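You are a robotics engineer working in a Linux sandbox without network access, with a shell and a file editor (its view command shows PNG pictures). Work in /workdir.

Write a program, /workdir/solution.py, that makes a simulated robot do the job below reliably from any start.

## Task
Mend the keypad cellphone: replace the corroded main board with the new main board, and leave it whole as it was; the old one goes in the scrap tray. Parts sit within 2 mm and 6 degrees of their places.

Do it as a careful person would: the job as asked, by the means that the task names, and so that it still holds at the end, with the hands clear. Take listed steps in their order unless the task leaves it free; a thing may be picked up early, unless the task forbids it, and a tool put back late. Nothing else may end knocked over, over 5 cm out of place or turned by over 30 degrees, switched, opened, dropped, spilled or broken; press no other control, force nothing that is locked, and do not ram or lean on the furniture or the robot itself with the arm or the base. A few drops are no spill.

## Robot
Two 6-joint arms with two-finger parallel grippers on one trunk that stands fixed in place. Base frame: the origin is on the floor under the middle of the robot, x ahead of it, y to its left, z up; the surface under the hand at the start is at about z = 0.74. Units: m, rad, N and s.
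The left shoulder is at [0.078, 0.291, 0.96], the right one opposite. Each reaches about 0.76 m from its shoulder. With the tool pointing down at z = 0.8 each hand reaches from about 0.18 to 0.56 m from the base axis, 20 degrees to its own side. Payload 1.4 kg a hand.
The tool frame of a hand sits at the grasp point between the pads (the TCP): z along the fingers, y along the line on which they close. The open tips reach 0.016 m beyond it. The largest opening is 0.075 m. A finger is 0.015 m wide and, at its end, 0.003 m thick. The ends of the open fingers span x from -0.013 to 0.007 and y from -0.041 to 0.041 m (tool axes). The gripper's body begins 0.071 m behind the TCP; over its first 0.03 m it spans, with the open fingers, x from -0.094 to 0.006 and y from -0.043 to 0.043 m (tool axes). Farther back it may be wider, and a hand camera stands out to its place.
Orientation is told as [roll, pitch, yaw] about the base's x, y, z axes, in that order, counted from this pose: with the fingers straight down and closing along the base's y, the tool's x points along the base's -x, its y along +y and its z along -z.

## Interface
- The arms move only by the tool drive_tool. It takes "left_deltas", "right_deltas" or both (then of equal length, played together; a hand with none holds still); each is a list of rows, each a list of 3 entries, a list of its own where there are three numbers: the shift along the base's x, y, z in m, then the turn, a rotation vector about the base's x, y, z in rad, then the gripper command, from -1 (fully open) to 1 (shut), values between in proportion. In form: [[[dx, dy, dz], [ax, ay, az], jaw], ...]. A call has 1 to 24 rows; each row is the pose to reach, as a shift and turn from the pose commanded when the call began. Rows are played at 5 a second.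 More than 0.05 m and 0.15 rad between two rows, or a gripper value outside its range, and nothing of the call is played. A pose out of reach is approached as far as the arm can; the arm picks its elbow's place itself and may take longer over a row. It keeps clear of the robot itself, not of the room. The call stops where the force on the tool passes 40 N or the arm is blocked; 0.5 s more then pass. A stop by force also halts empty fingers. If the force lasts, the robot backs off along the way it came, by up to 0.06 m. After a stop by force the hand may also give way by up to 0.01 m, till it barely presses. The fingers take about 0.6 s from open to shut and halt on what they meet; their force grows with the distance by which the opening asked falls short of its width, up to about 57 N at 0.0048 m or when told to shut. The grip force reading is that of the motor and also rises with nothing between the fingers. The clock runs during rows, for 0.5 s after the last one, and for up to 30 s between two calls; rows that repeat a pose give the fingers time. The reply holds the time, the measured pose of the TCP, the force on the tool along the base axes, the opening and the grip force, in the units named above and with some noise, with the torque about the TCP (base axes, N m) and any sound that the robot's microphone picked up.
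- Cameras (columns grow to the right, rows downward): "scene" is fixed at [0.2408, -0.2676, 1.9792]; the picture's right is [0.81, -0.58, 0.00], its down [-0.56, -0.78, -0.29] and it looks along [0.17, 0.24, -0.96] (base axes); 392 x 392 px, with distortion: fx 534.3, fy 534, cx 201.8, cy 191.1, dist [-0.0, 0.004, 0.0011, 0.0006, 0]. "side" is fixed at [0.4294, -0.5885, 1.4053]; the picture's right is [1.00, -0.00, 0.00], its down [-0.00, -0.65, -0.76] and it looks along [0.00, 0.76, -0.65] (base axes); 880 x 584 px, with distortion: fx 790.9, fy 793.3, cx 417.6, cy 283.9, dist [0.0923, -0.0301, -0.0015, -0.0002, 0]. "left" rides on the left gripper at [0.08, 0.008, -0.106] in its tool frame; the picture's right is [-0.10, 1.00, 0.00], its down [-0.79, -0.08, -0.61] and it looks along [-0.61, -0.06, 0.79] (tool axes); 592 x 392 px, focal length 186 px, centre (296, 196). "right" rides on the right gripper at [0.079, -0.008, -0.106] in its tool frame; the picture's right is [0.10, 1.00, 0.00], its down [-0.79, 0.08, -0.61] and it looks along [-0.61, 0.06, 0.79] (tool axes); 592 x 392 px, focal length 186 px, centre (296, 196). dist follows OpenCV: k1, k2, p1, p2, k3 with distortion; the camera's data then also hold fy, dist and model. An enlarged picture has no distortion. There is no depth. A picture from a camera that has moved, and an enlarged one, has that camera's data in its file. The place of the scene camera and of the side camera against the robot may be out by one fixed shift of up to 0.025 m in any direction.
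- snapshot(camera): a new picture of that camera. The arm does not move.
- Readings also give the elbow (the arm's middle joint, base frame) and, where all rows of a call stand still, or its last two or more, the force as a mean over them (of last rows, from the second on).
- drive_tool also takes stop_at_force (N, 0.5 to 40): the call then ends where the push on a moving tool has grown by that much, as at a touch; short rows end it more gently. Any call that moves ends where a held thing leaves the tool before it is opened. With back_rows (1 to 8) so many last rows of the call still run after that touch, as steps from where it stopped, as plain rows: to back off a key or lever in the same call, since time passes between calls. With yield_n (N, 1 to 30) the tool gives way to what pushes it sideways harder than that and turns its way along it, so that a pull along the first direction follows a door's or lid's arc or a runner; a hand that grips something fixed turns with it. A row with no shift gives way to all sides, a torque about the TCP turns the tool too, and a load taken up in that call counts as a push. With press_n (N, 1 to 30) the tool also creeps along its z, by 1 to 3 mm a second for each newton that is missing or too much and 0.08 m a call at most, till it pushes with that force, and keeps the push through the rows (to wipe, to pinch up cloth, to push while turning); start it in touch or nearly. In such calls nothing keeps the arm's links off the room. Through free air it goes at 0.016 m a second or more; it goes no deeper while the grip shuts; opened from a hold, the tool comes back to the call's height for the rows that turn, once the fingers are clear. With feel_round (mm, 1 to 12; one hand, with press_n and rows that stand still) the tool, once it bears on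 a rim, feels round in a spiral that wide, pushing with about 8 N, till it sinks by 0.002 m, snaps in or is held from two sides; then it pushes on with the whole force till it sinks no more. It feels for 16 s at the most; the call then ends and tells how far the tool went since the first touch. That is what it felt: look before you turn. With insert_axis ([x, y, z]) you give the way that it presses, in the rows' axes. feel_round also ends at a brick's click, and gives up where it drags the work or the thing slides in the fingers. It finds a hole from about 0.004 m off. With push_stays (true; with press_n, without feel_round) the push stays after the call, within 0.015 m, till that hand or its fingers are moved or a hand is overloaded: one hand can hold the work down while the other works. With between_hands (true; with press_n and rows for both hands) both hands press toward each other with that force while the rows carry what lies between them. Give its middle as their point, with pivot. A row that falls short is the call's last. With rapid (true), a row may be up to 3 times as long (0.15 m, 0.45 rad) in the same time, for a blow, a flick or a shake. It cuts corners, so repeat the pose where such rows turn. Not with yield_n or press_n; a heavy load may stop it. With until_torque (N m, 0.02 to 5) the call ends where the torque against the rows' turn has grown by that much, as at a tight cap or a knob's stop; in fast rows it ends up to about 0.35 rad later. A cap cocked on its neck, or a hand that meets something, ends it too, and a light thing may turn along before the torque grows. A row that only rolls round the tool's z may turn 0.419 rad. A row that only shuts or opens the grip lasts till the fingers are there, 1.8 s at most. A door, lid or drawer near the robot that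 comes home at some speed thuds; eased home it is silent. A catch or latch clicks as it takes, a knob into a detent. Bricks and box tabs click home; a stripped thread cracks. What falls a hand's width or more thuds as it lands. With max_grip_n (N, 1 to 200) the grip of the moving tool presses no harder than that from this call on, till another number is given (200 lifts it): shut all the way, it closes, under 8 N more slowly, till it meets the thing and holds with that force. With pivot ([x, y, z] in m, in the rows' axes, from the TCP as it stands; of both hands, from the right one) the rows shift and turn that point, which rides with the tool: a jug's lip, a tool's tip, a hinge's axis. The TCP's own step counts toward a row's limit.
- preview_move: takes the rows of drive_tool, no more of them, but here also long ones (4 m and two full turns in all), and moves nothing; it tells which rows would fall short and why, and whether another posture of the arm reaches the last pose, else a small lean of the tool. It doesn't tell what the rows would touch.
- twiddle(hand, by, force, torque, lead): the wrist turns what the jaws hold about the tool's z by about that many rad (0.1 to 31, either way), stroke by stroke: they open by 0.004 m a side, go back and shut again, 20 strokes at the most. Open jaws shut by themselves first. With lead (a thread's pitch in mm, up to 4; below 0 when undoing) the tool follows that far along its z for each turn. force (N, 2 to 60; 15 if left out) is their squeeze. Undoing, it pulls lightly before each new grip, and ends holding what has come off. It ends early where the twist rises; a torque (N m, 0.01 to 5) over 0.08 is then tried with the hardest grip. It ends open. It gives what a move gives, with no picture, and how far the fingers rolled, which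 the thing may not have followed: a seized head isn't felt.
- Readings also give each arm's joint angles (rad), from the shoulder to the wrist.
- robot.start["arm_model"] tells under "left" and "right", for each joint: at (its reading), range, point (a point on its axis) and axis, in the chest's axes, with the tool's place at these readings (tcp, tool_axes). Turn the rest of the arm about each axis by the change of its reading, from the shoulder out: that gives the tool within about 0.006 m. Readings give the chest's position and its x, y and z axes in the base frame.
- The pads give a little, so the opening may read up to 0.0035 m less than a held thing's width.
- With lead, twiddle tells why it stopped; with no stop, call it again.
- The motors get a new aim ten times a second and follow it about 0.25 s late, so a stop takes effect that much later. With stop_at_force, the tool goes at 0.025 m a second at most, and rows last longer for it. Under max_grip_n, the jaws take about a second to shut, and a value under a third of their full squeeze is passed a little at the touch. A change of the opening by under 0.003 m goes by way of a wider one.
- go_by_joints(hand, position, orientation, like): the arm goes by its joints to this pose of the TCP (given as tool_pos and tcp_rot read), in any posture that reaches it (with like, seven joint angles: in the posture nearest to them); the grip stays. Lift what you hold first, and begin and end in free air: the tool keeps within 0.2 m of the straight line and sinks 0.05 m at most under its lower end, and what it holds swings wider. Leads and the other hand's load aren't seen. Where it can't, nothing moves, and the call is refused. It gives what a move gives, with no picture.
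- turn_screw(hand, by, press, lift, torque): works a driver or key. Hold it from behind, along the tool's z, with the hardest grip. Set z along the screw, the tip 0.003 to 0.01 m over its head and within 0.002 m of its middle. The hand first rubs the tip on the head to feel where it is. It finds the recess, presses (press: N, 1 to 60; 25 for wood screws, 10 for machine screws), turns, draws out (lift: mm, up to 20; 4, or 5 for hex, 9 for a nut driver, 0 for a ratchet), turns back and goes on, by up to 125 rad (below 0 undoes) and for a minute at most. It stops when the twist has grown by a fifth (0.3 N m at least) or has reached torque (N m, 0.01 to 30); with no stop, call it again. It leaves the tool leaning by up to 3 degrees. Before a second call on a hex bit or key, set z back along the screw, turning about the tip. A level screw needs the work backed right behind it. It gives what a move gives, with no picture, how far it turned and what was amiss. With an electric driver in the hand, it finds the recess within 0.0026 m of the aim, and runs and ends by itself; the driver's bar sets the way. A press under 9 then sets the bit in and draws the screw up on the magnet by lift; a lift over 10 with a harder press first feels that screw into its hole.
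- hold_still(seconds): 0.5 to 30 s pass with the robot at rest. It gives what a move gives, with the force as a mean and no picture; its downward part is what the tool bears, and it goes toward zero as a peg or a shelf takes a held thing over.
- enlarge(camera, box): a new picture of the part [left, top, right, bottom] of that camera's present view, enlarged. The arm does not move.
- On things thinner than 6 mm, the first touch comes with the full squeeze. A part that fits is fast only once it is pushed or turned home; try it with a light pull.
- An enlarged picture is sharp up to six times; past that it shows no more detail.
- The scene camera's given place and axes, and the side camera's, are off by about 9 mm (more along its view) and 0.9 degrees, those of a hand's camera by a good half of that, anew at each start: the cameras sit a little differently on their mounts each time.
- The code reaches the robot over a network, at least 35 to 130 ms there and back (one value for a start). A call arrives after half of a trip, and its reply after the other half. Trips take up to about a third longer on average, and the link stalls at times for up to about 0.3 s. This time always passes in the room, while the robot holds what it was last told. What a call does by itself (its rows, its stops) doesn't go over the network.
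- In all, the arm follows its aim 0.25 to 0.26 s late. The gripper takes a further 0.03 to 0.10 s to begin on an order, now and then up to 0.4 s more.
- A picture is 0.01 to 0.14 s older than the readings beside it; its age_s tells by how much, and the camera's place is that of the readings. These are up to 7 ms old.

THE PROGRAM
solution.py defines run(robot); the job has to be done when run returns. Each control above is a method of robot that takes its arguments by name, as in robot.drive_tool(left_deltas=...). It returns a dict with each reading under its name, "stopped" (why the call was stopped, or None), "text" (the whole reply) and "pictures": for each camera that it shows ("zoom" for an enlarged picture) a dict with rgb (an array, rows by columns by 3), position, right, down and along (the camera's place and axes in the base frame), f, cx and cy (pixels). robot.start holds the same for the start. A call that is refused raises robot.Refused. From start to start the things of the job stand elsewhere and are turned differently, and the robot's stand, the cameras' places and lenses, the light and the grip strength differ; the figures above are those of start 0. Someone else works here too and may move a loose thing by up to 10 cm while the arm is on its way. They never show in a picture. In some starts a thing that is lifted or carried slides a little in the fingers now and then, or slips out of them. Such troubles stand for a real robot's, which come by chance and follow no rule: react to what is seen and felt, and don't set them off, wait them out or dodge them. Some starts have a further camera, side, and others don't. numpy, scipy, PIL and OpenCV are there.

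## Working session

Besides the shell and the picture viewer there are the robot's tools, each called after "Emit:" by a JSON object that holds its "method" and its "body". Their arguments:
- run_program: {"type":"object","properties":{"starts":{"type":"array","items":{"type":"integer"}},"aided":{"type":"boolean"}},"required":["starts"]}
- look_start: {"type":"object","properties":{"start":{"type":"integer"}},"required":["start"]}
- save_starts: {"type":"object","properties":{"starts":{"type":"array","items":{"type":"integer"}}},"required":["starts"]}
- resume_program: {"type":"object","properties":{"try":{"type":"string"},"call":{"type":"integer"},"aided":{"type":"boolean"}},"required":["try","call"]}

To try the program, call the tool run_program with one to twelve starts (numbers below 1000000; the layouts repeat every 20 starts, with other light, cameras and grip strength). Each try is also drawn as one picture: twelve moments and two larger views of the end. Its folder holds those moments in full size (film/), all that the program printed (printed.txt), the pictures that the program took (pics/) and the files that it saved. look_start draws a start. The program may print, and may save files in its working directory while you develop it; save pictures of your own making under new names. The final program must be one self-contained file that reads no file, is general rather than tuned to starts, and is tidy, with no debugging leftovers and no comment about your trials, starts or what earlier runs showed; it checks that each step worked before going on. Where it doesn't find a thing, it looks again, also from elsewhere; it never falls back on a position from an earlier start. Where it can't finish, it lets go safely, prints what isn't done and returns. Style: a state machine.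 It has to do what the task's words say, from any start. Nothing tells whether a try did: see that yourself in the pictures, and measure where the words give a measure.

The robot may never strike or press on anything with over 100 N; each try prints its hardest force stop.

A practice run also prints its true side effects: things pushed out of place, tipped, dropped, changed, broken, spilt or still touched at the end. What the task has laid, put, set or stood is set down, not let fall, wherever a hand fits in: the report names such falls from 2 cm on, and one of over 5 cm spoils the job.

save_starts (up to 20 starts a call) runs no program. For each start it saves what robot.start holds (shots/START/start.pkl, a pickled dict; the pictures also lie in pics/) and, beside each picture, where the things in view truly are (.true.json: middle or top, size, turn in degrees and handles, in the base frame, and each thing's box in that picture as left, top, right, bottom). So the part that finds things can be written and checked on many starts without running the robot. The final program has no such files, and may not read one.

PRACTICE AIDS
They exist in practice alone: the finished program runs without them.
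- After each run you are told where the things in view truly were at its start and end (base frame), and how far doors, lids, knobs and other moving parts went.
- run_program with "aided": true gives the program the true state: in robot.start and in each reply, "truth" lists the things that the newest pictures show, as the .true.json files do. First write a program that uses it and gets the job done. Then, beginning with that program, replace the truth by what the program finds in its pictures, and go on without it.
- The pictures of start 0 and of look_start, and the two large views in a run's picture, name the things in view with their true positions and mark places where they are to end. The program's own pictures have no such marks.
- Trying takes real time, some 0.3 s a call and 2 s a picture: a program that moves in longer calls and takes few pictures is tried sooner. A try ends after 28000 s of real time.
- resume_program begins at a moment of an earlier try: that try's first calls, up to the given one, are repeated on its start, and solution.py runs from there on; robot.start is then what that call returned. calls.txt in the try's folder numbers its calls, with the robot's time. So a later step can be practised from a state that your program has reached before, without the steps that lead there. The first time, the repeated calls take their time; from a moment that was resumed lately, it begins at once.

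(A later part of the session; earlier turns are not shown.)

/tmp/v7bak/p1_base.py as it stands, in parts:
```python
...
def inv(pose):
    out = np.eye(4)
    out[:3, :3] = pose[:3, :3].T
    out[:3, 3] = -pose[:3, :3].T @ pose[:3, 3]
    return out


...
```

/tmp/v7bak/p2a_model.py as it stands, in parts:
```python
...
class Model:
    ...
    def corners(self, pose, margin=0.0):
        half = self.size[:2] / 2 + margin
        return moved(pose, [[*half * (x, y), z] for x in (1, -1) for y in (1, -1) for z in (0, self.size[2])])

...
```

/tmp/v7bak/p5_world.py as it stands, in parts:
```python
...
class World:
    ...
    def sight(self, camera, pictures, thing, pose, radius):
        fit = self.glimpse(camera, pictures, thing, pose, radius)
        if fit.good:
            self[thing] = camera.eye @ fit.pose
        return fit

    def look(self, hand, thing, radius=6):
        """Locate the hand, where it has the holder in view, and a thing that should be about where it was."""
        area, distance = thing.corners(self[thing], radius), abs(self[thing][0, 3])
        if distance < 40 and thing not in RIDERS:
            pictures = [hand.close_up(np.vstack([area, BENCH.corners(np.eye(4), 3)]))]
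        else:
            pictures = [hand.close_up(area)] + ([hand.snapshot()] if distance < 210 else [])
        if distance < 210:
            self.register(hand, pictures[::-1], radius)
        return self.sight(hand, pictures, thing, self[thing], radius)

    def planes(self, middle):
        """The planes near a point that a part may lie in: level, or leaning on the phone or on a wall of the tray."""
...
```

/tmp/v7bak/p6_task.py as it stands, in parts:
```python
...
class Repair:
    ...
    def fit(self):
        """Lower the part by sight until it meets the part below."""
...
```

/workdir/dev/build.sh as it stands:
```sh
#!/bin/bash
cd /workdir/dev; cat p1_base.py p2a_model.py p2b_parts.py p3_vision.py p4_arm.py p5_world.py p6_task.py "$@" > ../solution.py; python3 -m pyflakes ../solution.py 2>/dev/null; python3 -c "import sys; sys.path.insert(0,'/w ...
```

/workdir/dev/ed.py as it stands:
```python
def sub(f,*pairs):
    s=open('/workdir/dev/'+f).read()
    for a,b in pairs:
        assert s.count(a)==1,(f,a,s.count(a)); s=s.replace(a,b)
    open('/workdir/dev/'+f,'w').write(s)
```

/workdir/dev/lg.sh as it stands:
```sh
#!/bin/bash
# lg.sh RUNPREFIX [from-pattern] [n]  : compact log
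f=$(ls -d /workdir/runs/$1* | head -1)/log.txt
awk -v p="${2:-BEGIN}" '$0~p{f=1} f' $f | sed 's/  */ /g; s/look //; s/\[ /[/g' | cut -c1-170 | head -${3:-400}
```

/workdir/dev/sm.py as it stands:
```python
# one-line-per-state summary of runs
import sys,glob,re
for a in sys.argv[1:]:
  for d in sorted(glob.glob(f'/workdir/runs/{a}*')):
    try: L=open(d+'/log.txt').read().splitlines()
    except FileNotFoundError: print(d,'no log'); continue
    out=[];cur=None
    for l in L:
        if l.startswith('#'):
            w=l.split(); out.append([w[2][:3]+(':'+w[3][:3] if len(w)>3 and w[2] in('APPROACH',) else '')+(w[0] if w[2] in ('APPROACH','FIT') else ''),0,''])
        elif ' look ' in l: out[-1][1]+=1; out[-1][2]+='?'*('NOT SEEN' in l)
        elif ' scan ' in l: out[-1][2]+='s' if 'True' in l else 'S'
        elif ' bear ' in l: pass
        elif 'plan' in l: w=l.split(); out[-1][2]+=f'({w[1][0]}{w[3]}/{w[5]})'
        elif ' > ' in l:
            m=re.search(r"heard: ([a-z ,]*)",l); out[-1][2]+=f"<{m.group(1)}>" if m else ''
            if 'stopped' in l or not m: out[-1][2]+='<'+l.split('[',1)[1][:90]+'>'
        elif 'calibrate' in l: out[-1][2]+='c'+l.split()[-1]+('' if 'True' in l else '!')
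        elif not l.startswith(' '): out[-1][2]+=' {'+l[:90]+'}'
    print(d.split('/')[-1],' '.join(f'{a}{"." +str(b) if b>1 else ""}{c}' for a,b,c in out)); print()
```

View /workdir/pics/m.png

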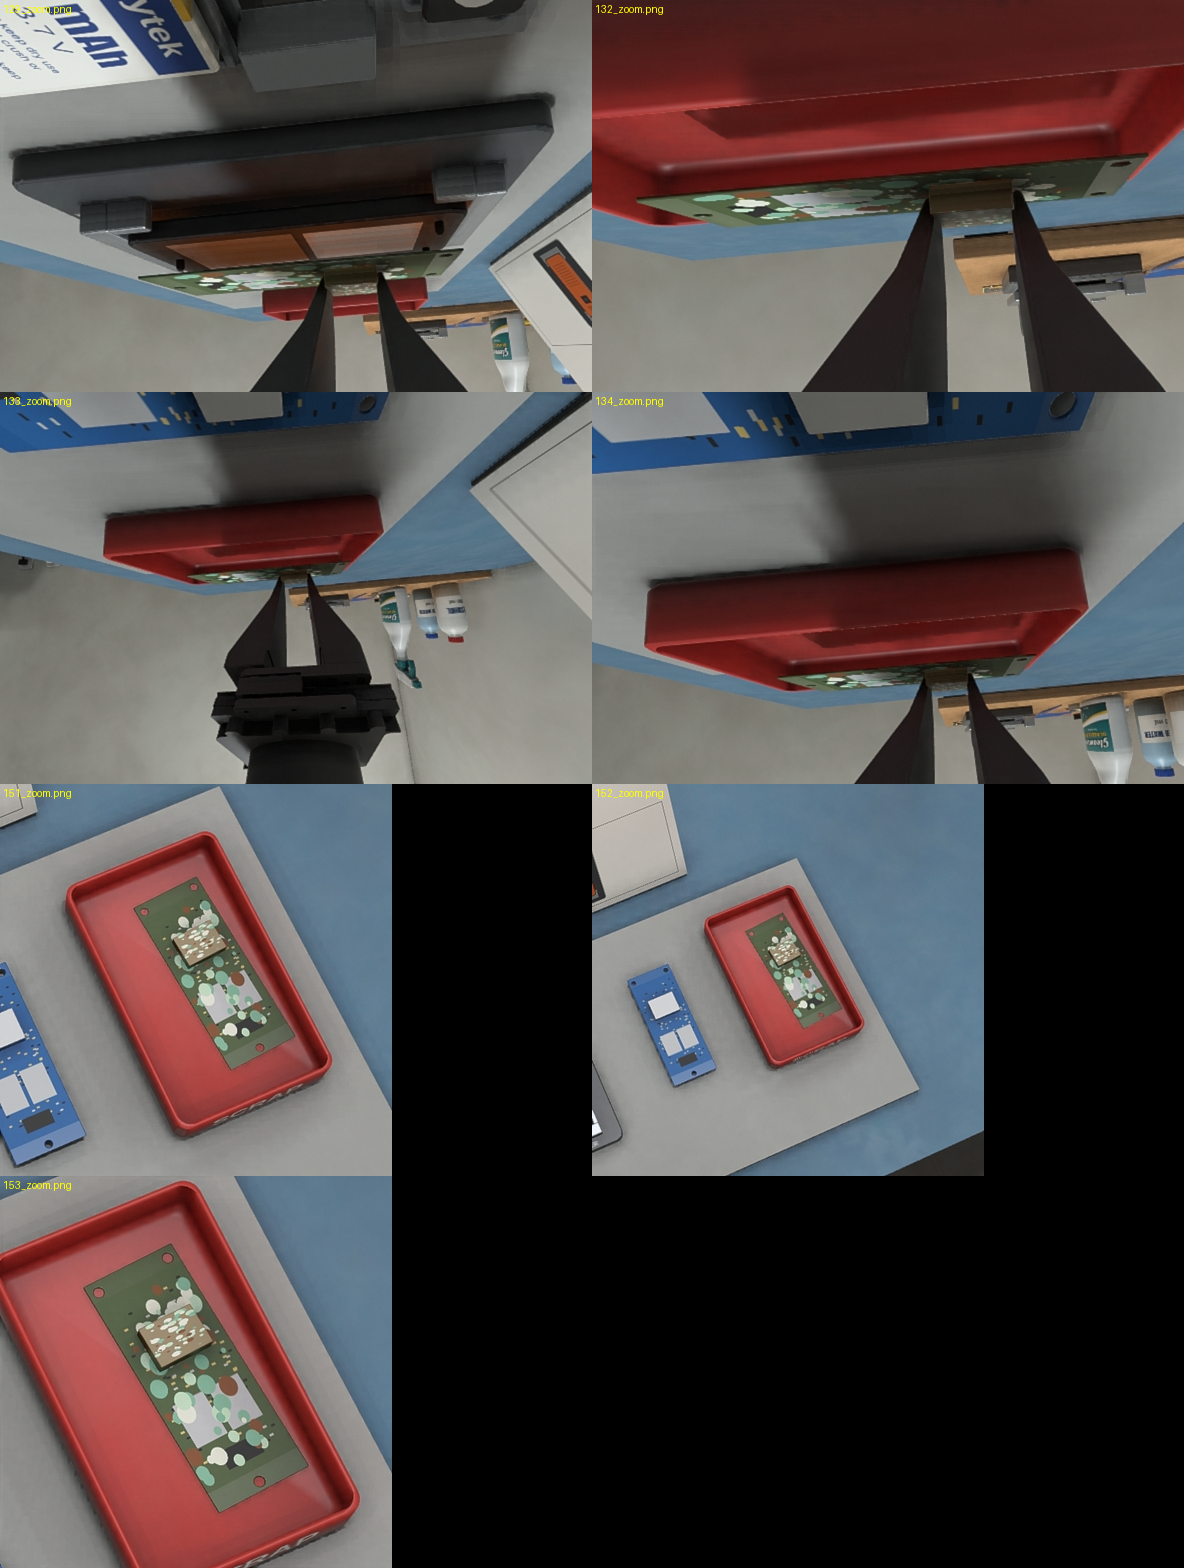

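```bash
cd /workdir/dev; cat > e11.py <<'EOF'
from ed import sub
sub('p5_world.py',
('''        """Locate the hand, where it has the holder in view, and a thing that should be about where it was."""
        area, distance = thing.corners(self[thing], radius), abs(self[thing][0, 3])
''','''        """Locate the hand, where it has the holder in view, and a thing that should be about where it was: on the
        bench, or else as seen from the hand before its pose was corrected."""
        area, distance = thing.corners(self[thing], radius), abs(self[thing][0, 3])
        expected = inv(hand.eye) @ self[thing]
'''),
('''        return self.sight(hand, pictures, thing, self[thing], radius)

    def planes''','''        fit = self.sight(hand, pictures, thing, self[thing], radius)
        return fit if fit.plausible else self.sight(hand, pictures, thing, hand.eye @ expected, radius)

    def planes'''))
EOF
python3 e11.py; ./build.sh dbg.py; grep -n "def look" -A16 p5_world.py
```

```text
193:    def look(self, hand, thing, radius=6):
194-        """Locate the hand, where it has the holder in view, and a thing that should be about where it was: on the
195-        bench, or else as seen from the hand before its pose was corrected."""
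196-        area, distance = thing.corners(self[thing], radius), abs(self[thing][0, 3])
197-        expected = inv(hand.eye) @ self[thing]
198-        if distance < 40 and thing not in RIDERS:
199-            pictures = [hand.close_up(np.vstack([area, BENCH.corners(np.eye(4), 3)]))]
200-        else:
201-            pictures = [hand.close_up(area)] + ([hand.snapshot()] if distance < 210 else [])
202-        if distance < 210:
203-            self.register(hand, pictures[::-1], radius)
204-        fit = self.sight(hand, pictures, thing, self[thing], radius)
205-        return fit if fit.plausible else self.sight(hand, pictures, thing, hand.eye @ expected, radius)
206-
207-    def planes(self, middle):
208-        """The planes near a point that a part may lie in: level, or leaning on the phone or on a wall of the tray."""
209-        ridges = [(shift(side * 30), side) for side in (1, -1)]
```

Emit:
{"method": "run_program", "body": {"starts": [213], "aided": true}}

```text
start 213: the program ran to its end; ended at 422 s after 393 calls; force stops 0; side effects: none; picture: runs/040_start213/film.png
truly, at the start (base frame, m): new main board middle [0.563, 0.02, 0.76], turned -45.0 degrees; front shell middle [0.467, 0.115, 0.771], turned -45.0 degrees; orange back cover middle [0.467, 0.115, 0.78], turned -45.0 degrees; scrap top [0.648, -0.065, 0.752], turned -45.0 degrees; phone holder middle [0.467, 0.115, 0.758], turned -45.0 degrees; repair board middle [0.453, 0.101, 0.748], turned -45.0 degrees; repair leaflet middle [0.635, 0.288, 0.873], turned -43.0 degrees; scrap tray middle [0.648, -0.065, 0.76], turned -45.0 degrees
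truly, at the end (base frame, m): new main board middle [0.467, 0.116, 0.776], turned -45.0 degrees; keypad phone battery middle [0.451, 0.099, 0.779], turned -45.0 degrees; loudspeaker middle [0.499, 0.147, 0.78], turned -45.0 degrees; front shell middle [0.467, 0.116, 0.771], turned -45.0 degrees; inner frame middle [0.467, 0.116, 0.778], turned -45.0 degrees; orange back cover middle [0.467, 0.116, 0.78], turned -44.0 degrees; corroded main board middle [0.646, -0.068, 0.756], turned -45.0 degrees; scrap top [0.648, -0.065, 0.752], turned -45.0 degrees; phone holder middle [0.467, 0.116, 0.758], turned -45.0 degrees; repair board middle [0.453, 0.101, 0.748], turned -45.0 degrees; repair leaflet middle [0.635, 0.288, 0.873], turned -43.0 degrees
The phone has its new main board and is closed; the corroded
```

```bash
cd /workdir/dev; python3 sm.py 040_start213; ./lg.sh 040_start213 "APPROACH new" 75 | cut -c1-125
```

```text
040_start213 BEG SEEs SEEs APP:cov#10(l90/0)c0.96/109 REA.3 GRI CAR.2<pop> SET REL APP:fra#48(l90/0) REA.4 GRI CAR.2<pop> SET REL APP:old#86(r90/48)c0.88/101 REA.4 GRI CAR.2s SET REL INSss APP:new#137(l0/30) REA.3 GRI CAR.3 FIT#168.8 SET.20 REL APP:new#228(l90/0) REA.3 GRI CAR.2 FIT#248.7 SET.2 PRE REL APP:new#272(l90/0) APP:fra#274(l90/0) REA.3 GRI CAR.3 FIT#310.3 SET.3 PRE<snap> REL APP:fra#327(l90/0) APP:cov#330(l90/0) REA.3 GRI CAR.3 FIT#363 SET.9 PRE<snap> REL APP:cov#387(l90/0) FINss {The phone has its new main board and is closed; the corroded board is in the scrap tray.}

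#137 t=149 APPROACH new fit
 plan left yaw 0 pitch 30 room [0.28, 0.98] 12 0.0
 #141 new b1.00/74 p0.87/206 [138.4 -8.3 15.1 -2.3 -0.3 -0.8] tool [-2.9 24.2 32.4] lag -2 Fz 0.9 
#141 t=162 REACH new fit
 #146 new b0.95/72 p0.81/184 [137.6 -6.3 15. -2.3 -0.2 -0.6] tool [0.6 16.5 17.6] lag -2 Fz -0.3 
 #149 new b0.95/70 p0.80/173 [137.3 -4.9 15.3 -2.3 -0.3 -0.4] tool [1.8 16.7 9.9] lag -4 Fz 0.6 
 #153 new b0.97/83 p0.76/158 [136.8 0.6 7.4 -0.2 0.6 -0.1] tool [0.8 16.8 4.9] lag -3 Fz 0.2 
#153 t=171 GRIP new fit
 #157 new b1.00/80 p0.82/151 [137.8 0.2 7.5 -0.2 0.5 0.3] tool [1.3 17.9 5. ] lag -5 Fz 2.1 
#157 t=175 CARRY new fit
 #162 new b1.00/79 p0.84/155 [136.2 -0.3 37.8 -0. 0.3 0.5] tool [1.2 18. 4.9] lag 8 Fz -1.6 
 #166 new b0.91/266 p0.79/149 [69.5 0.6 41.3 -0.1 0.2 -0.1] tool [0.7 18.1 5.2] lag 5 Fz 0.0 
 #166 below []
 #168 new b0.76/180 p0.81/152 [-0.3 -1.5 17.5 -0.4 0.2 -0.2] tool [0.8 18.1 5.3] lag 4 Fz -1.8 
#168 t=184 FIT new fit
 #170 new b0.68/159 p0.80/151 [0.5 -0.3 15.9 -0.1 -0.4 -0.1] tool [0.8 18.1 5.3] lag -2 Fz -0.3 
 #172 new b0.68/160 p0.81/151 [2.3 0.6 15.6 0.2 -1. -0.1] tool [0.7 18.1 5.3] lag -4 Fz 0.7 
 #174 new b0.76/159 p0.81/151 [-2. -0.2 10.1 -0.2 0. -0.2] tool [1. 18. 5.2] lag 2 Fz -2.3 
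 #176 new b0.74/149 p0.82/153 [-2.4 -0.3 8.8 -0.2 0.3 -0.1] tool [1. 18. 5.2] lag -0 Fz 0.1 
 #178 new b0.71/150 p0.81/151 [-1.6 1.5 7.6 0.3 0. -0. ] tool [1.2 18. 5.1] lag -0 Fz 0.8 
 #180 new b0.71/151 p0.81/151 [-0.7 1.4 6.4 0.2 -0.1 -0.1] tool [1.1 18. 5.1] lag -1 Fz 1.4 
 #182 new b0.72/152 p0.79/148 [0.2 1.5 6.5 0.1 -0.2 -0.1] tool [1.2 18. 5.1] lag -2 Fz 2.0 
 #184 new b0.71/154 p0.80/150 [3.1 1. 6.6 0.1 -0.8 0.1] tool [1.1 18. 5.1] lag -3 Fz 2.5 
#184 t=207 SETTLE new fit
 bear [-0.6 -0.2 -2. ] [0. 0. 0.]
 #186 new b0.71/154 p0.80/149 [3.1 0.8 6.4 -0.1 -0.8 0.1] tool [1.1 18. 5.1] lag -11 Fz 4.4 
 bear [-1.2 -0.3 -2.2] [14. 87. -11.]
 #188 new b0.70/152 p0.81/152 [3.2 0.8 6.2 -0.2 -0.5 0.2] tool [1. 18. 5.1] lag -15 Fz 5.7 
 bear [-1.8 -0.5 -2.4] [37. 144. -32.]
 #190 new b0.71/154 p0.81/151 [2.9 0.7 6.2 -0.3 -0.4 0.3] tool [1. 18. 5.1] lag -20 Fz 6.2 
 bear [-2.4 -0.6 -2.5] [64. 188. -61.]
 #192 new b0.71/153 p0.80/151 [2.7 0.6 6.1 -0.5 -0. 0.1] tool [1. 18. 5.2] lag -23 Fz 6.1 
 bear [-3. -0.7 -2.7] [112. 190. -72.]
 #194 new b0.70/150 p0.80/150 [2.4 0.5 6. -0.4 0.5 0.3] tool [1.1 18. 5.2] lag -26 Fz 6.3 
 bear [-3.5 -0.7 -2.9] [154. 143. -104.]
 #196 new b0.70/150 p0.81/152 [2.3 0.4 5.9 -0.5 0.9 0.3] tool [1. 18. 5.2] lag -28 Fz 7.9 
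 bear [-4.2 -0.8 -3.1] [202. 52. -131.]
 #198 new b0.70/149 p0.80/150 [2.2 0.4 5.9 -0.5 1. 0.3] tool [1. 18. 5.2] lag -29 Fz 8.7 
 bear [-4.4 -0.9 -3.2] [250. -51. -159.]
 #200 new b0.70/150 p0.80/150 [2. 0.4 5.9 -0.4 1. 0. ] tool [1. 18. 5.2] lag -29 Fz 7.5 
 bear [-4.4 -0.9 -3.2] [250. -159. -164.]
 #202 new b0.70/150 p0.79/148 [1.9 0.5 6. -0.4 1.1 0. ] tool [1.1 18. 5.1] lag -27 Fz 7.4 
 bear [-4.4 -1.1 -3.2] [250. -250. -167.]
 #204 new b0.70/151 p0.81/152 [1.9 0.5 6. -0.5 1.2 -0.1] tool [1.1 18. 5.2] lag -25 Fz 7.8 
 bear [-4.4 -1.1 -3.2] [250. -250. -152.]
 #206 new b0.72/154 p0.81/151 [1.8 0.4 6.1 -0.5 1.1 -0.1] tool [1.1 18. 5.1] lag -26 Fz 7.4 
 bear [-4.4 -1.1 -3.2] [250. -250. -139.]
 #208 new b0.71/152 p0.80/149 [1.8 0.4 6. -0.5 1. -0.2] tool [1. 18. 5.1] lag -25 Fz 7.7 
 bear [-4.4 -1. -3.2] [250. -250. -115.]
 #210 new b0.69/149 p0.81/151 [1.8 0.4 6. -0.4 1.1 -0.1] tool [1.1 18. 5.1] lag -25 Fz 7.8 
 bear [-4.4 -1. -3.2] [250. -250. -103.]
 #212 new b0.70/150 p0.81/151 [1.8 0.4 6. -0.5 1.1 -0.2] tool [1.1 18. 5.1] lag -26 Fz 7.4 
 bear [-4.4 -0.9 -3.2] [250. -250. -81.]
 #214 new b0.70/149 p0.81/151 [1.7 0.4 6. -0.5 1.1 -0.2] tool [1.1 18. 5.1] lag -25 Fz 7.2 
 bear [-4.4 -1. -3.2] [250. -250. -62.]
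 #216 new b0.71/151 p0.80/149 [1.8 0.3 6. -0.5 1. -0.3] tool [1. 18. 5.1] lag -26 Fz 8.0 
 bear [-4.4 -0.8 -3.2] [250. -250. -33.]
 #218 new b0.70/149 p0.81/152 [1.7 0.4 6. -0.4 1.2 -0.1] tool [1.1 18. 5.1] lag -25 Fz 7.4 
 bear [-4.4 -1. -3.2] [250. -250. -19.]
 #220 new b0.69/149 p0.81/151 [1.6 0.4 6. -0.5 1. -0.3] tool [1.1 18. 5.1] lag -26 Fz 7.6 
 bear [-4.4 -1. -3.2] [250. -250. 12.]
 #222 new b0.70/150 p0.81/151 [1.6 0.4 6.1 -0.5 1.1 -0.3] tool [1.1 18. 5.1] lag -25 Fz 6.9 
 bear [-4.4 -1. -3.2] [250. -250. 42.]
 #224 new b0.71/151 p0.82/154 [1.7 0.4 5.9 -0.5 1.1 -0.2] tool [1.1 18. 5.1] lag -25 Fz 7.6 
 bear 0 0
#225 t=268 RELEASE new fit
#228 t=271 APPROACH new fit
 plan left yaw 90 pitch 0 room [0.36, 0.39] 12 0.0
 #231 new b0.90/205 p0.87/194 [3.1 -0.6 4.8 -0.6 0.6 0.7] tool [0.9 15.1 39.4] lag 3 Fz -0.7 
#231 t=276 REACH new fit
 #234 new b0.87/198 p0.85/184 [3.1 -0.7 4.8 -0.5 0.6 0.7] tool [0.9 17.8 14.3] lag 2 Fz 1.3 
 #236 new b0.85/186 p0.85/178 [3.1 -0.7 4.8 -0.5 0.4 0.6] tool [-1.4 17.8 4. ] lag 4 Fz -1.7 
 #239 new b0.83/177 p0.84/176 [3.1 -0.6 4.8 -0.5 0.3 0.6] tool [0.4 19.6 2.3] lag 4 Fz 1.1 
#239 t=283 GRIP new fit
 #242 new b0.87/176 p0.91/153 [4.3 -0.7 4.8 -0.4 1.6 0.6] tool [-0.1 20.1 2. ] lag 1 Fz 1.5 
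```

```bash
cd /workdir/dev; ./build.sh; mkdir -p v9; cp p1_base.py p2a_model.py p2b_parts.py p3_vision.py p4_arm.py p5_world.py p6_task.py ../solution.py v9/; md5sum ../solution.py; awk 'length>120' ../solution.py | wc -l; tail -4 ../solution.py
```

```text
3f4bcc5cc4def14d4c495aaca0ae659e  ../solution.py
0


def run(robot):
    Repair(robot).run()
```

Emit:
{"method": "run_program", "body": {"starts": [220,221,222,223,224,225,226,227,228,229], "aided": false}}

```text
start 220: the program ran to its end; ended at 351 s after 315 calls; force stops 0; side effects: none; picture: runs/041_start220/film.png
truly, at the start (base frame, m): new main board middle [0.528, -0.016, 0.76], turned -45.0 degrees; front shell middle [0.432, 0.08, 0.771], turned -45.0 degrees; orange back cover middle [0.432, 0.08, 0.78], turned -45.0 degrees; scrap top [0.571, -0.101, 0.752], turned 133.0 degrees; repair board middle [0.418, 0.066, 0.748], turned -45.0 degrees; phone holder middle [0.432, 0.08, 0.758], turned -45.0 degrees; scrap tray middle [0.571, -0.101, 0.76], turned 133.0 degrees; repair leaflet middle [0.599, 0.252, 0.873], turned -45.0 degrees
truly, at the end (base frame, m): new main board middle [0.432, 0.08, 0.776], turned -45.0 degrees; keypad phone battery middle [0.416, 0.064, 0.779], turned -45.0 degrees; loudspeaker middle [0.464, 0.112, 0.78], turned -45.0 degrees; front shell middle [0.432, 0.08, 0.771], turned -45.0 degrees; inner frame middle [0.432, 0.08, 0.778], turned -45.0 degrees; orange back cover middle [0.432, 0.08, 0.78], turned -45.0 degrees; corroded main board middle [0.568, -0.103, 0.756], turned -47.0 degrees; scrap top [0.571, -0.101, 0.752], turned 133.0 degrees; phone holder middle [0.432, 0.08, 0.758], turned -45.0 degrees; repair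 board middle [0.418, 0.066, 0.748], turned -45.0 degrees; repair leaflet middle [0.599, 0.252, 0.873], turned -45.0 degrees
The phone has its new main board and is closed; the corroded board is in the scrap tray.

start 221: the program ran to its end; ended at 337 s after 314 calls; force stops 0; side effects: none; picture: runs/041_start221/film.png
truly, at the start (base frame, m): new main board middle [0.528, -0.016, 0.76], turned -45.0 degrees; front shell middle [0.432, 0.08, 0.771], turned -45.0 degrees; orange back cover middle [0.432, 0.08, 0.78], turned -45.0 degrees; scrap top [0.612, -0.1, 0.752], turned -45.0 degrees; repair board middle [0.418, 0.066, 0.748], turned -45.0 degrees; phone holder middle [0.432, 0.08, 0.758], turned -45.0 degrees; scrap tray middle [0.612, -0.1, 0.76], turned -45.0 degrees; repair leaflet middle [0.607, 0.247, 0.873], turned -49.0 degrees
truly, at the end (base frame, m): new main board middle [0.432, 0.08, 0.776], turned -45.0 degrees; keypad phone battery middle [0.416, 0.064, 0.779], turned -45.0 degrees; loudspeaker middle [0.464, 0.111, 0.78], turned -45.0 degrees; front shell middle [0.432, 0.08, 0.771], turned -45.0 degrees; inner frame middle [0.432, 0.08, 0.778], turned -45.0 degrees; orange back cover middle [0.432, 0.08, 0.78], turned -45.0 degrees; corroded main board middle [0.607, -0.104, 0.756], turned -45.0 degrees; scrap top [0.612, -0.1, 0.752], turned -45.0 degrees; phone holder middle [0.432, 0.08, 0.758], turned -45.0 degrees; repair board middle [0.418, 0.066, 0.748], turned -45.0 degrees; repair leaflet middle [0.607, 0.247, 0.873], turned -49.0 degrees
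The phone has its new main board and is closed; the corroded board is in the scrap tray.

start 222: the program ran to its end; ended at 443 s after 362 calls; force stops 0; side effects: none; picture: runs/041_start222/film.png
truly, at the start (base frame, m): new main board middle [0.598, 0.055, 0.76], turned -45.0 degrees; front shell middle [0.503, 0.151, 0.771], turned -45.0 degrees; orange back cover middle [0.503, 0.151, 0.78], turned -45.0 degrees; scrap top [0.683, -0.029, 0.752], turned -45.0 degrees; phone holder middle [0.503, 0.151, 0.758], turned -45.0 degrees; repair board middle [0.489, 0.137, 0.748], turned -45.0 degrees
truly, at the end (base frame, m): new main board middle [0.502, 0.151, 0.776], turned -45.0 degrees; keypad phone battery middle [0.487, 0.135, 0.779], turned -45.0 degrees; loudspeaker middle [0.534, 0.183, 0.78], turned -44.0 degrees; front shell middle [0.503, 0.151, 0.771], turned -45.0 degrees; inner frame middle [0.503, 0.151, 0.778], turned -44.0 degrees; orange back cover middle [0.503, 0.151, 0.78], turned -45.0 degrees; corroded main board middle [0.676, -0.03, 0.756], turned -58.0 degrees; scrap top [0.683, -0.029, 0.752], turned -45.0 degrees; phone holder middle [0.503, 0.151, 0.758], turned -45.0 degrees; repair board middle [0.489, 0.137, 0.748], turned -45.0 degrees
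The phone has its new main board and is closed; the corroded board is in the scrap tray.

start 223: the program ran to its end; ended at 347 s after 316 calls; force stops 0; side effects: none; picture: runs/041_start223/film.png
truly, at the start (base frame, m): new main board middle [0.528, -0.015, 0.76], turned -45.0 degrees; front shell middle [0.432, 0.08, 0.771], turned -45.0 degrees; orange back cover middle [0.432, 0.08, 0.78], turned -45.0 degrees; scrap top [0.612, -0.1, 0.752], turned -45.0 degrees; phone holder middle [0.432, 0.08, 0.758], turned -45.0 degrees; repair board middle [0.418, 0.066, 0.748], turned -45.0 degrees; repair leaflet middle [0.598, 0.246, 0.873], turned -45.0 degrees; scrap tray middle [0.612, -0.1, 0.76], turned -45.0 degrees
truly, at the end (base frame, m): new main board middle [0.432, 0.08, 0.776], turned -45.0 degrees; keypad phone battery middle [0.416, 0.064, 0.779], turned -45.0 degrees; loudspeaker middle [0.464, 0.112, 0.78], turned -45.0 degrees; front shell middle [0.432, 0.08, 0.771], turned -45.0 degrees; inner frame middle [0.432, 0.08, 0.778], turned -45.0 degrees; orange back cover middle [0.432, 0.08, 0.78], turned -45.0 degrees; corroded main board middle [0.61, -0.102, 0.756], turned -45.0 degrees; scrap top [0.612, -0.1, 0.752], turned -45.0 degrees; phone holder middle [0.432, 0.08, 0.758], turned -45.0 degrees; repair board middle [0.418, 0.066, 0.748], turned -45.0 degrees; repair leaflet middle [0.598, 0.246, 0.873], turned -45.0 degrees
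The phone has its new main board and is closed; the corroded board is in the scrap tray.

start 224: the program ran to its end; ended at 328 s after 307 calls; force stops 0; side effects: none; picture: runs/041_start224/film.png
truly, at the start (base frame, m): new main board middle [0.457, 0.055, 0.76], turned -45.0 degrees; front shell middle [0.361, 0.151, 0.771], turned -45.0 degrees; orange back cover middle [0.361, 0.151, 0.78], turned -45.0 degrees; scrap top [0.542, -0.029, 0.752], turned -45.0 degrees; phone holder middle [0.361, 0.151, 0.758], turned -45.0 degrees; repair board middle [0.347, 0.137, 0.748], turned -45.0 degrees; repair leaflet middle [0.539, 0.315, 0.873], turned -48.0 degrees; scrap tray middle [0.542, -0.029, 0.76], turned -45.0 degrees
truly, at the end (base frame, m): new main board middle [0.361, 0.151, 0.776], turned -45.0 degrees; keypad phone battery middle [0.345, 0.135, 0.779], turned -45.0 degrees; loudspeaker middle [0.393, 0.182, 0.78], turned -45.0 degrees; front shell middle [0.361, 0.151, 0.771], turned -45.0 degrees; inner frame middle [0.361, 0.151, 0.778], turned -45.0 degrees; orange back cover middle [0.361, 0.151, 0.78], turned -45.0 degrees; corroded main board middle [0.54, -0.031, 0.756], turned -45.0 degrees; scrap top [0.542, -0.029, 0.752], turned -45.0 degrees; phone holder middle [0.361, 0.151, 0.758], turned -45.0 degrees; repair board middle [0.347, 0.137, 0.748], turned -45.0 degrees; repair leaflet middle [0.539, 0.315, 0.873], turned -48.0 degrees
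The phone has its new main board and is closed; the corroded board is in the scrap tray.

start 225: the program ran to its end; ended at 331 s after 301 calls; force stops 0; side effects: none; picture: runs/041_start225/film.png
truly, at the start (base frame, m): new main board middle [0.457, 0.055, 0.76], turned -45.0 degrees; front shell middle [0.361, 0.151, 0.771], turned -45.0 degrees; orange back cover middle [0.361, 0.151, 0.78], turned -45.0 degrees; scrap top [0.542, -0.029, 0.752], turned -45.0 degrees; phone holder middle [0.361, 0.151, 0.758], turned -45.0 degrees; repair board middle [0.347, 0.137, 0.748], turned -45.0 degrees; repair leaflet middle [0.512, 0.332, 0.873], turned -45.0 degrees; scrap tray middle [0.542, -0.029, 0.76], turned -45.0 degrees
truly, at the end (base frame, m): new main board middle [0.361, 0.151, 0.776], turned -45.0 degrees; keypad phone battery middle [0.345, 0.135, 0.779], turned -45.0 degrees; loudspeaker middle [0.393, 0.183, 0.78], turned -45.0 degrees; front shell middle [0.361, 0.151, 0.771], turned -45.0 degrees; inner frame middle [0.361, 0.151, 0.778], turned -45.0 degrees; orange back cover middle [0.361, 0.151, 0.78], turned -45.0 degrees; corroded main board middle [0.539, -0.033, 0.756], turned -45.0 degrees; scrap top [0.542, -0.029, 0.752], turned -45.0 degrees; repair leaflet middle [0.512, 0.332, 0.873], turned -45.0 degrees; phone holder middle [0.361, 0.151, 0.758], turned -45.0 degrees; repair board middle [0.347, 0.137, 0.748], turned -45.0 degrees
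The phone has its new main board and is closed; the corroded board is in the scrap tray.

start 226: the program ran to its end; ended at 419 s after 320 calls; force stops 0; side effects: none; picture: runs/041_start226/film.png
truly, at the start (base frame, m): new main board middle [0.598, -0.016, 0.76], turned -45.0 degrees; front shell middle [0.503, 0.08, 0.771], turned -45.0 degrees; orange back cover middle [0.503, 0.08, 0.78], turned -45.0 degrees; scrap top [0.683, -0.1, 0.752], turned -45.0 degrees; phone holder middle [0.503, 0.08, 0.758], turned -45.0 degrees; repair board middle [0.489, 0.066, 0.748], turned -45.0 degrees; repair leaflet middle [0.657, 0.255, 0.873], turned -47.0 degrees
truly, at the end (base frame, m): new main board middle [0.502, 0.08, 0.776], turned -45.0 degrees; keypad phone battery middle [0.486, 0.064, 0.779], turned -45.0 degrees; loudspeaker middle [0.535, 0.112, 0.78], turned -45.0 degrees; front shell middle [0.503, 0.08, 0.771], turned -45.0 degrees; inner frame middle [0.503, 0.08, 0.778], turned -45.0 degrees; orange back cover middle [0.503, 0.08, 0.78], turned -45.0 degrees; corroded main board middle [0.674, -0.106, 0.756], turned -59.0 degrees; scrap top [0.683, -0.1, 0.752], turned -45.0 degrees; phone holder middle [0.503, 0.08, 0.758], turned -45.0 degrees; repair board middle [0.489, 0.066, 0.748], turned -45.0 degrees
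The phone has its new main board and is closed; the corroded board is in the scrap tray.

start 227: the program ran to its end; ended at 357 s after 324 calls; force stops 0; side effects: none; picture: runs/041_start227/film.png
truly, at the start (base frame, m): new main board middle [0.528, -0.016, 0.76], turned -45.0 degrees; front shell middle [0.432, 0.08, 0.771], turned -45.0 degrees; orange back cover middle [0.432, 0.08, 0.78], turned -45.0 degrees; scrap top [0.612, -0.1, 0.752], turned -45.0 degrees; repair board middle [0.418, 0.066, 0.748], turned -45.0 degrees; phone holder middle [0.432, 0.08, 0.758], turned -45.0 degrees; scrap tray middle [0.612, -0.1, 0.76], turned -45.0 degrees
truly, at the end (base frame, m): new main board middle [0.432, 0.08, 0.776], turned -45.0 degrees; keypad phone battery middle [0.416, 0.064, 0.779], turned -45.0 degrees; loudspeaker middle [0.464, 0.112, 0.78], turned -45.0 degrees; front shell middle [0.432, 0.08, 0.771], turned -45.0 degrees; inner frame middle [0.432, 0.08, 0.778], turned -45.0 degrees; orange back cover middle [0.432, 0.08, 0.78], turned -45.0 degrees; corroded main board middle [0.609, -0.102, 0.756], turned -45.0 degrees; scrap top [0.612, -0.1, 0.752], turned -45.0 degrees; phone holder middle [0.432, 0.08, 0.758], turned -45.0 degrees; repair board middle [0.418, 0.066, 0.748], turned -45.0 degrees; repair leaflet middle [0.608, 0.246, 0.873], turned -45.0 degrees
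The phone has its new main board and is closed; the corroded board is in the scrap tray.

start 228: the program ran to its end; ended at 360 s after 308 calls; force stops 0; side effects: none; picture: runs/041_start228/film.png
truly, at the start (base frame, m): new main board middle [0.528, -0.016, 0.76], turned -45.0 degrees; front shell middle [0.432, 0.08, 0.771], turned -45.0 degrees; orange back cover middle [0.432, 0.08, 0.78], turned -45.0 degrees; scrap top [0.612, -0.1, 0.752], turned -45.0 degrees; phone holder middle [0.432, 0.08, 0.758], turned -45.0 degrees; repair board middle [0.418, 0.066, 0.748], turned -45.0 degrees; repair leaflet middle [0.593, 0.258, 0.873], turned -45.0 degrees; scrap tray middle [0.612, -0.1, 0.76], turned -45.0 degrees
truly, at the end (base frame, m): new main board middle [0.432, 0.08, 0.776], turned -45.0 degrees; keypad phone battery middle [0.416, 0.064, 0.779], turned -45.0 degrees; loudspeaker middle [0.464, 0.112, 0.78], turned -45.0 degrees; front shell middle [0.432, 0.08, 0.771], turned -45.0 degrees; inner frame middle [0.432, 0.08, 0.778], turned -45.0 degrees; orange back cover middle [0.432, 0.08, 0.78], turned -45.0 degrees; corroded main board middle [0.608, -0.103, 0.756], turned -45.0 degrees; scrap top [0.612, -0.1, 0.752], turned -45.0 degrees; phone holder middle [0.432, 0.08, 0.758], turned -45.0 degrees; repair leaflet middle [0.593, 0.258, 0.873], turned -45.0 degrees; repair board middle [0.418, 0.066, 0.748], turned -45.0 degrees
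The phone has its new main board and is closed; the corroded board is in the scrap tray.

start 229: the program ran to its end; ended at 366 s after 321 calls; force stops 0; side effects: none; picture: runs/041_start229/film.png
truly, at the start (base frame, m): new main board middle [0.528, -0.016, 0.76], turned -45.0 degrees; front shell middle [0.432, 0.08, 0.771], turned -45.0 degrees; orange back cover middle [0.432, 0.08, 0.78], turned -45.0 degrees; scrap top [0.612, -0.1, 0.752], turned -45.0 degrees; phone holder middle [0.432, 0.08, 0.758], turned -45.0 degrees; repair board middle [0.418, 0.066, 0.748], turned -45.0 degrees; repair leaflet middle [0.592, 0.245, 0.873], turned -44.0 degrees; scrap tray middle [0.612, -0.1, 0.76], turned -45.0 degrees
truly, at the end (base frame, m): new main board middle [0.433, 0.08, 0.776], turned -45.0 degrees; keypad phone battery middle [0.416, 0.064, 0.779], turned -45.0 degrees; loudspeaker middle [0.464, 0.112, 0.78], turned -45.0 degrees; front shell middle [0.432, 0.08, 0.771], turned -45.0 degrees; inner frame middle [0.432, 0.08, 0.778], turned -45.0 degrees; orange back cover middle [0.432, 0.08, 0.78], turned -45.0 degrees; corroded main board middle [0.607, -0.1, 0.756], turned -45.0 degrees; scrap top [0.612, -0.1, 0.752], turned -45.0 degrees; phone holder middle [0.432, 0.08, 0.758], turned -45.0 degrees; repair leaflet middle [0.592, 0.245, 0.873], turned -44.0 degrees; repair board middle [0.418, 0.066, 0.748], turned -45.0 degrees
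The phone has its new main board and is closed; the corroded board is in the scrap tray.
```

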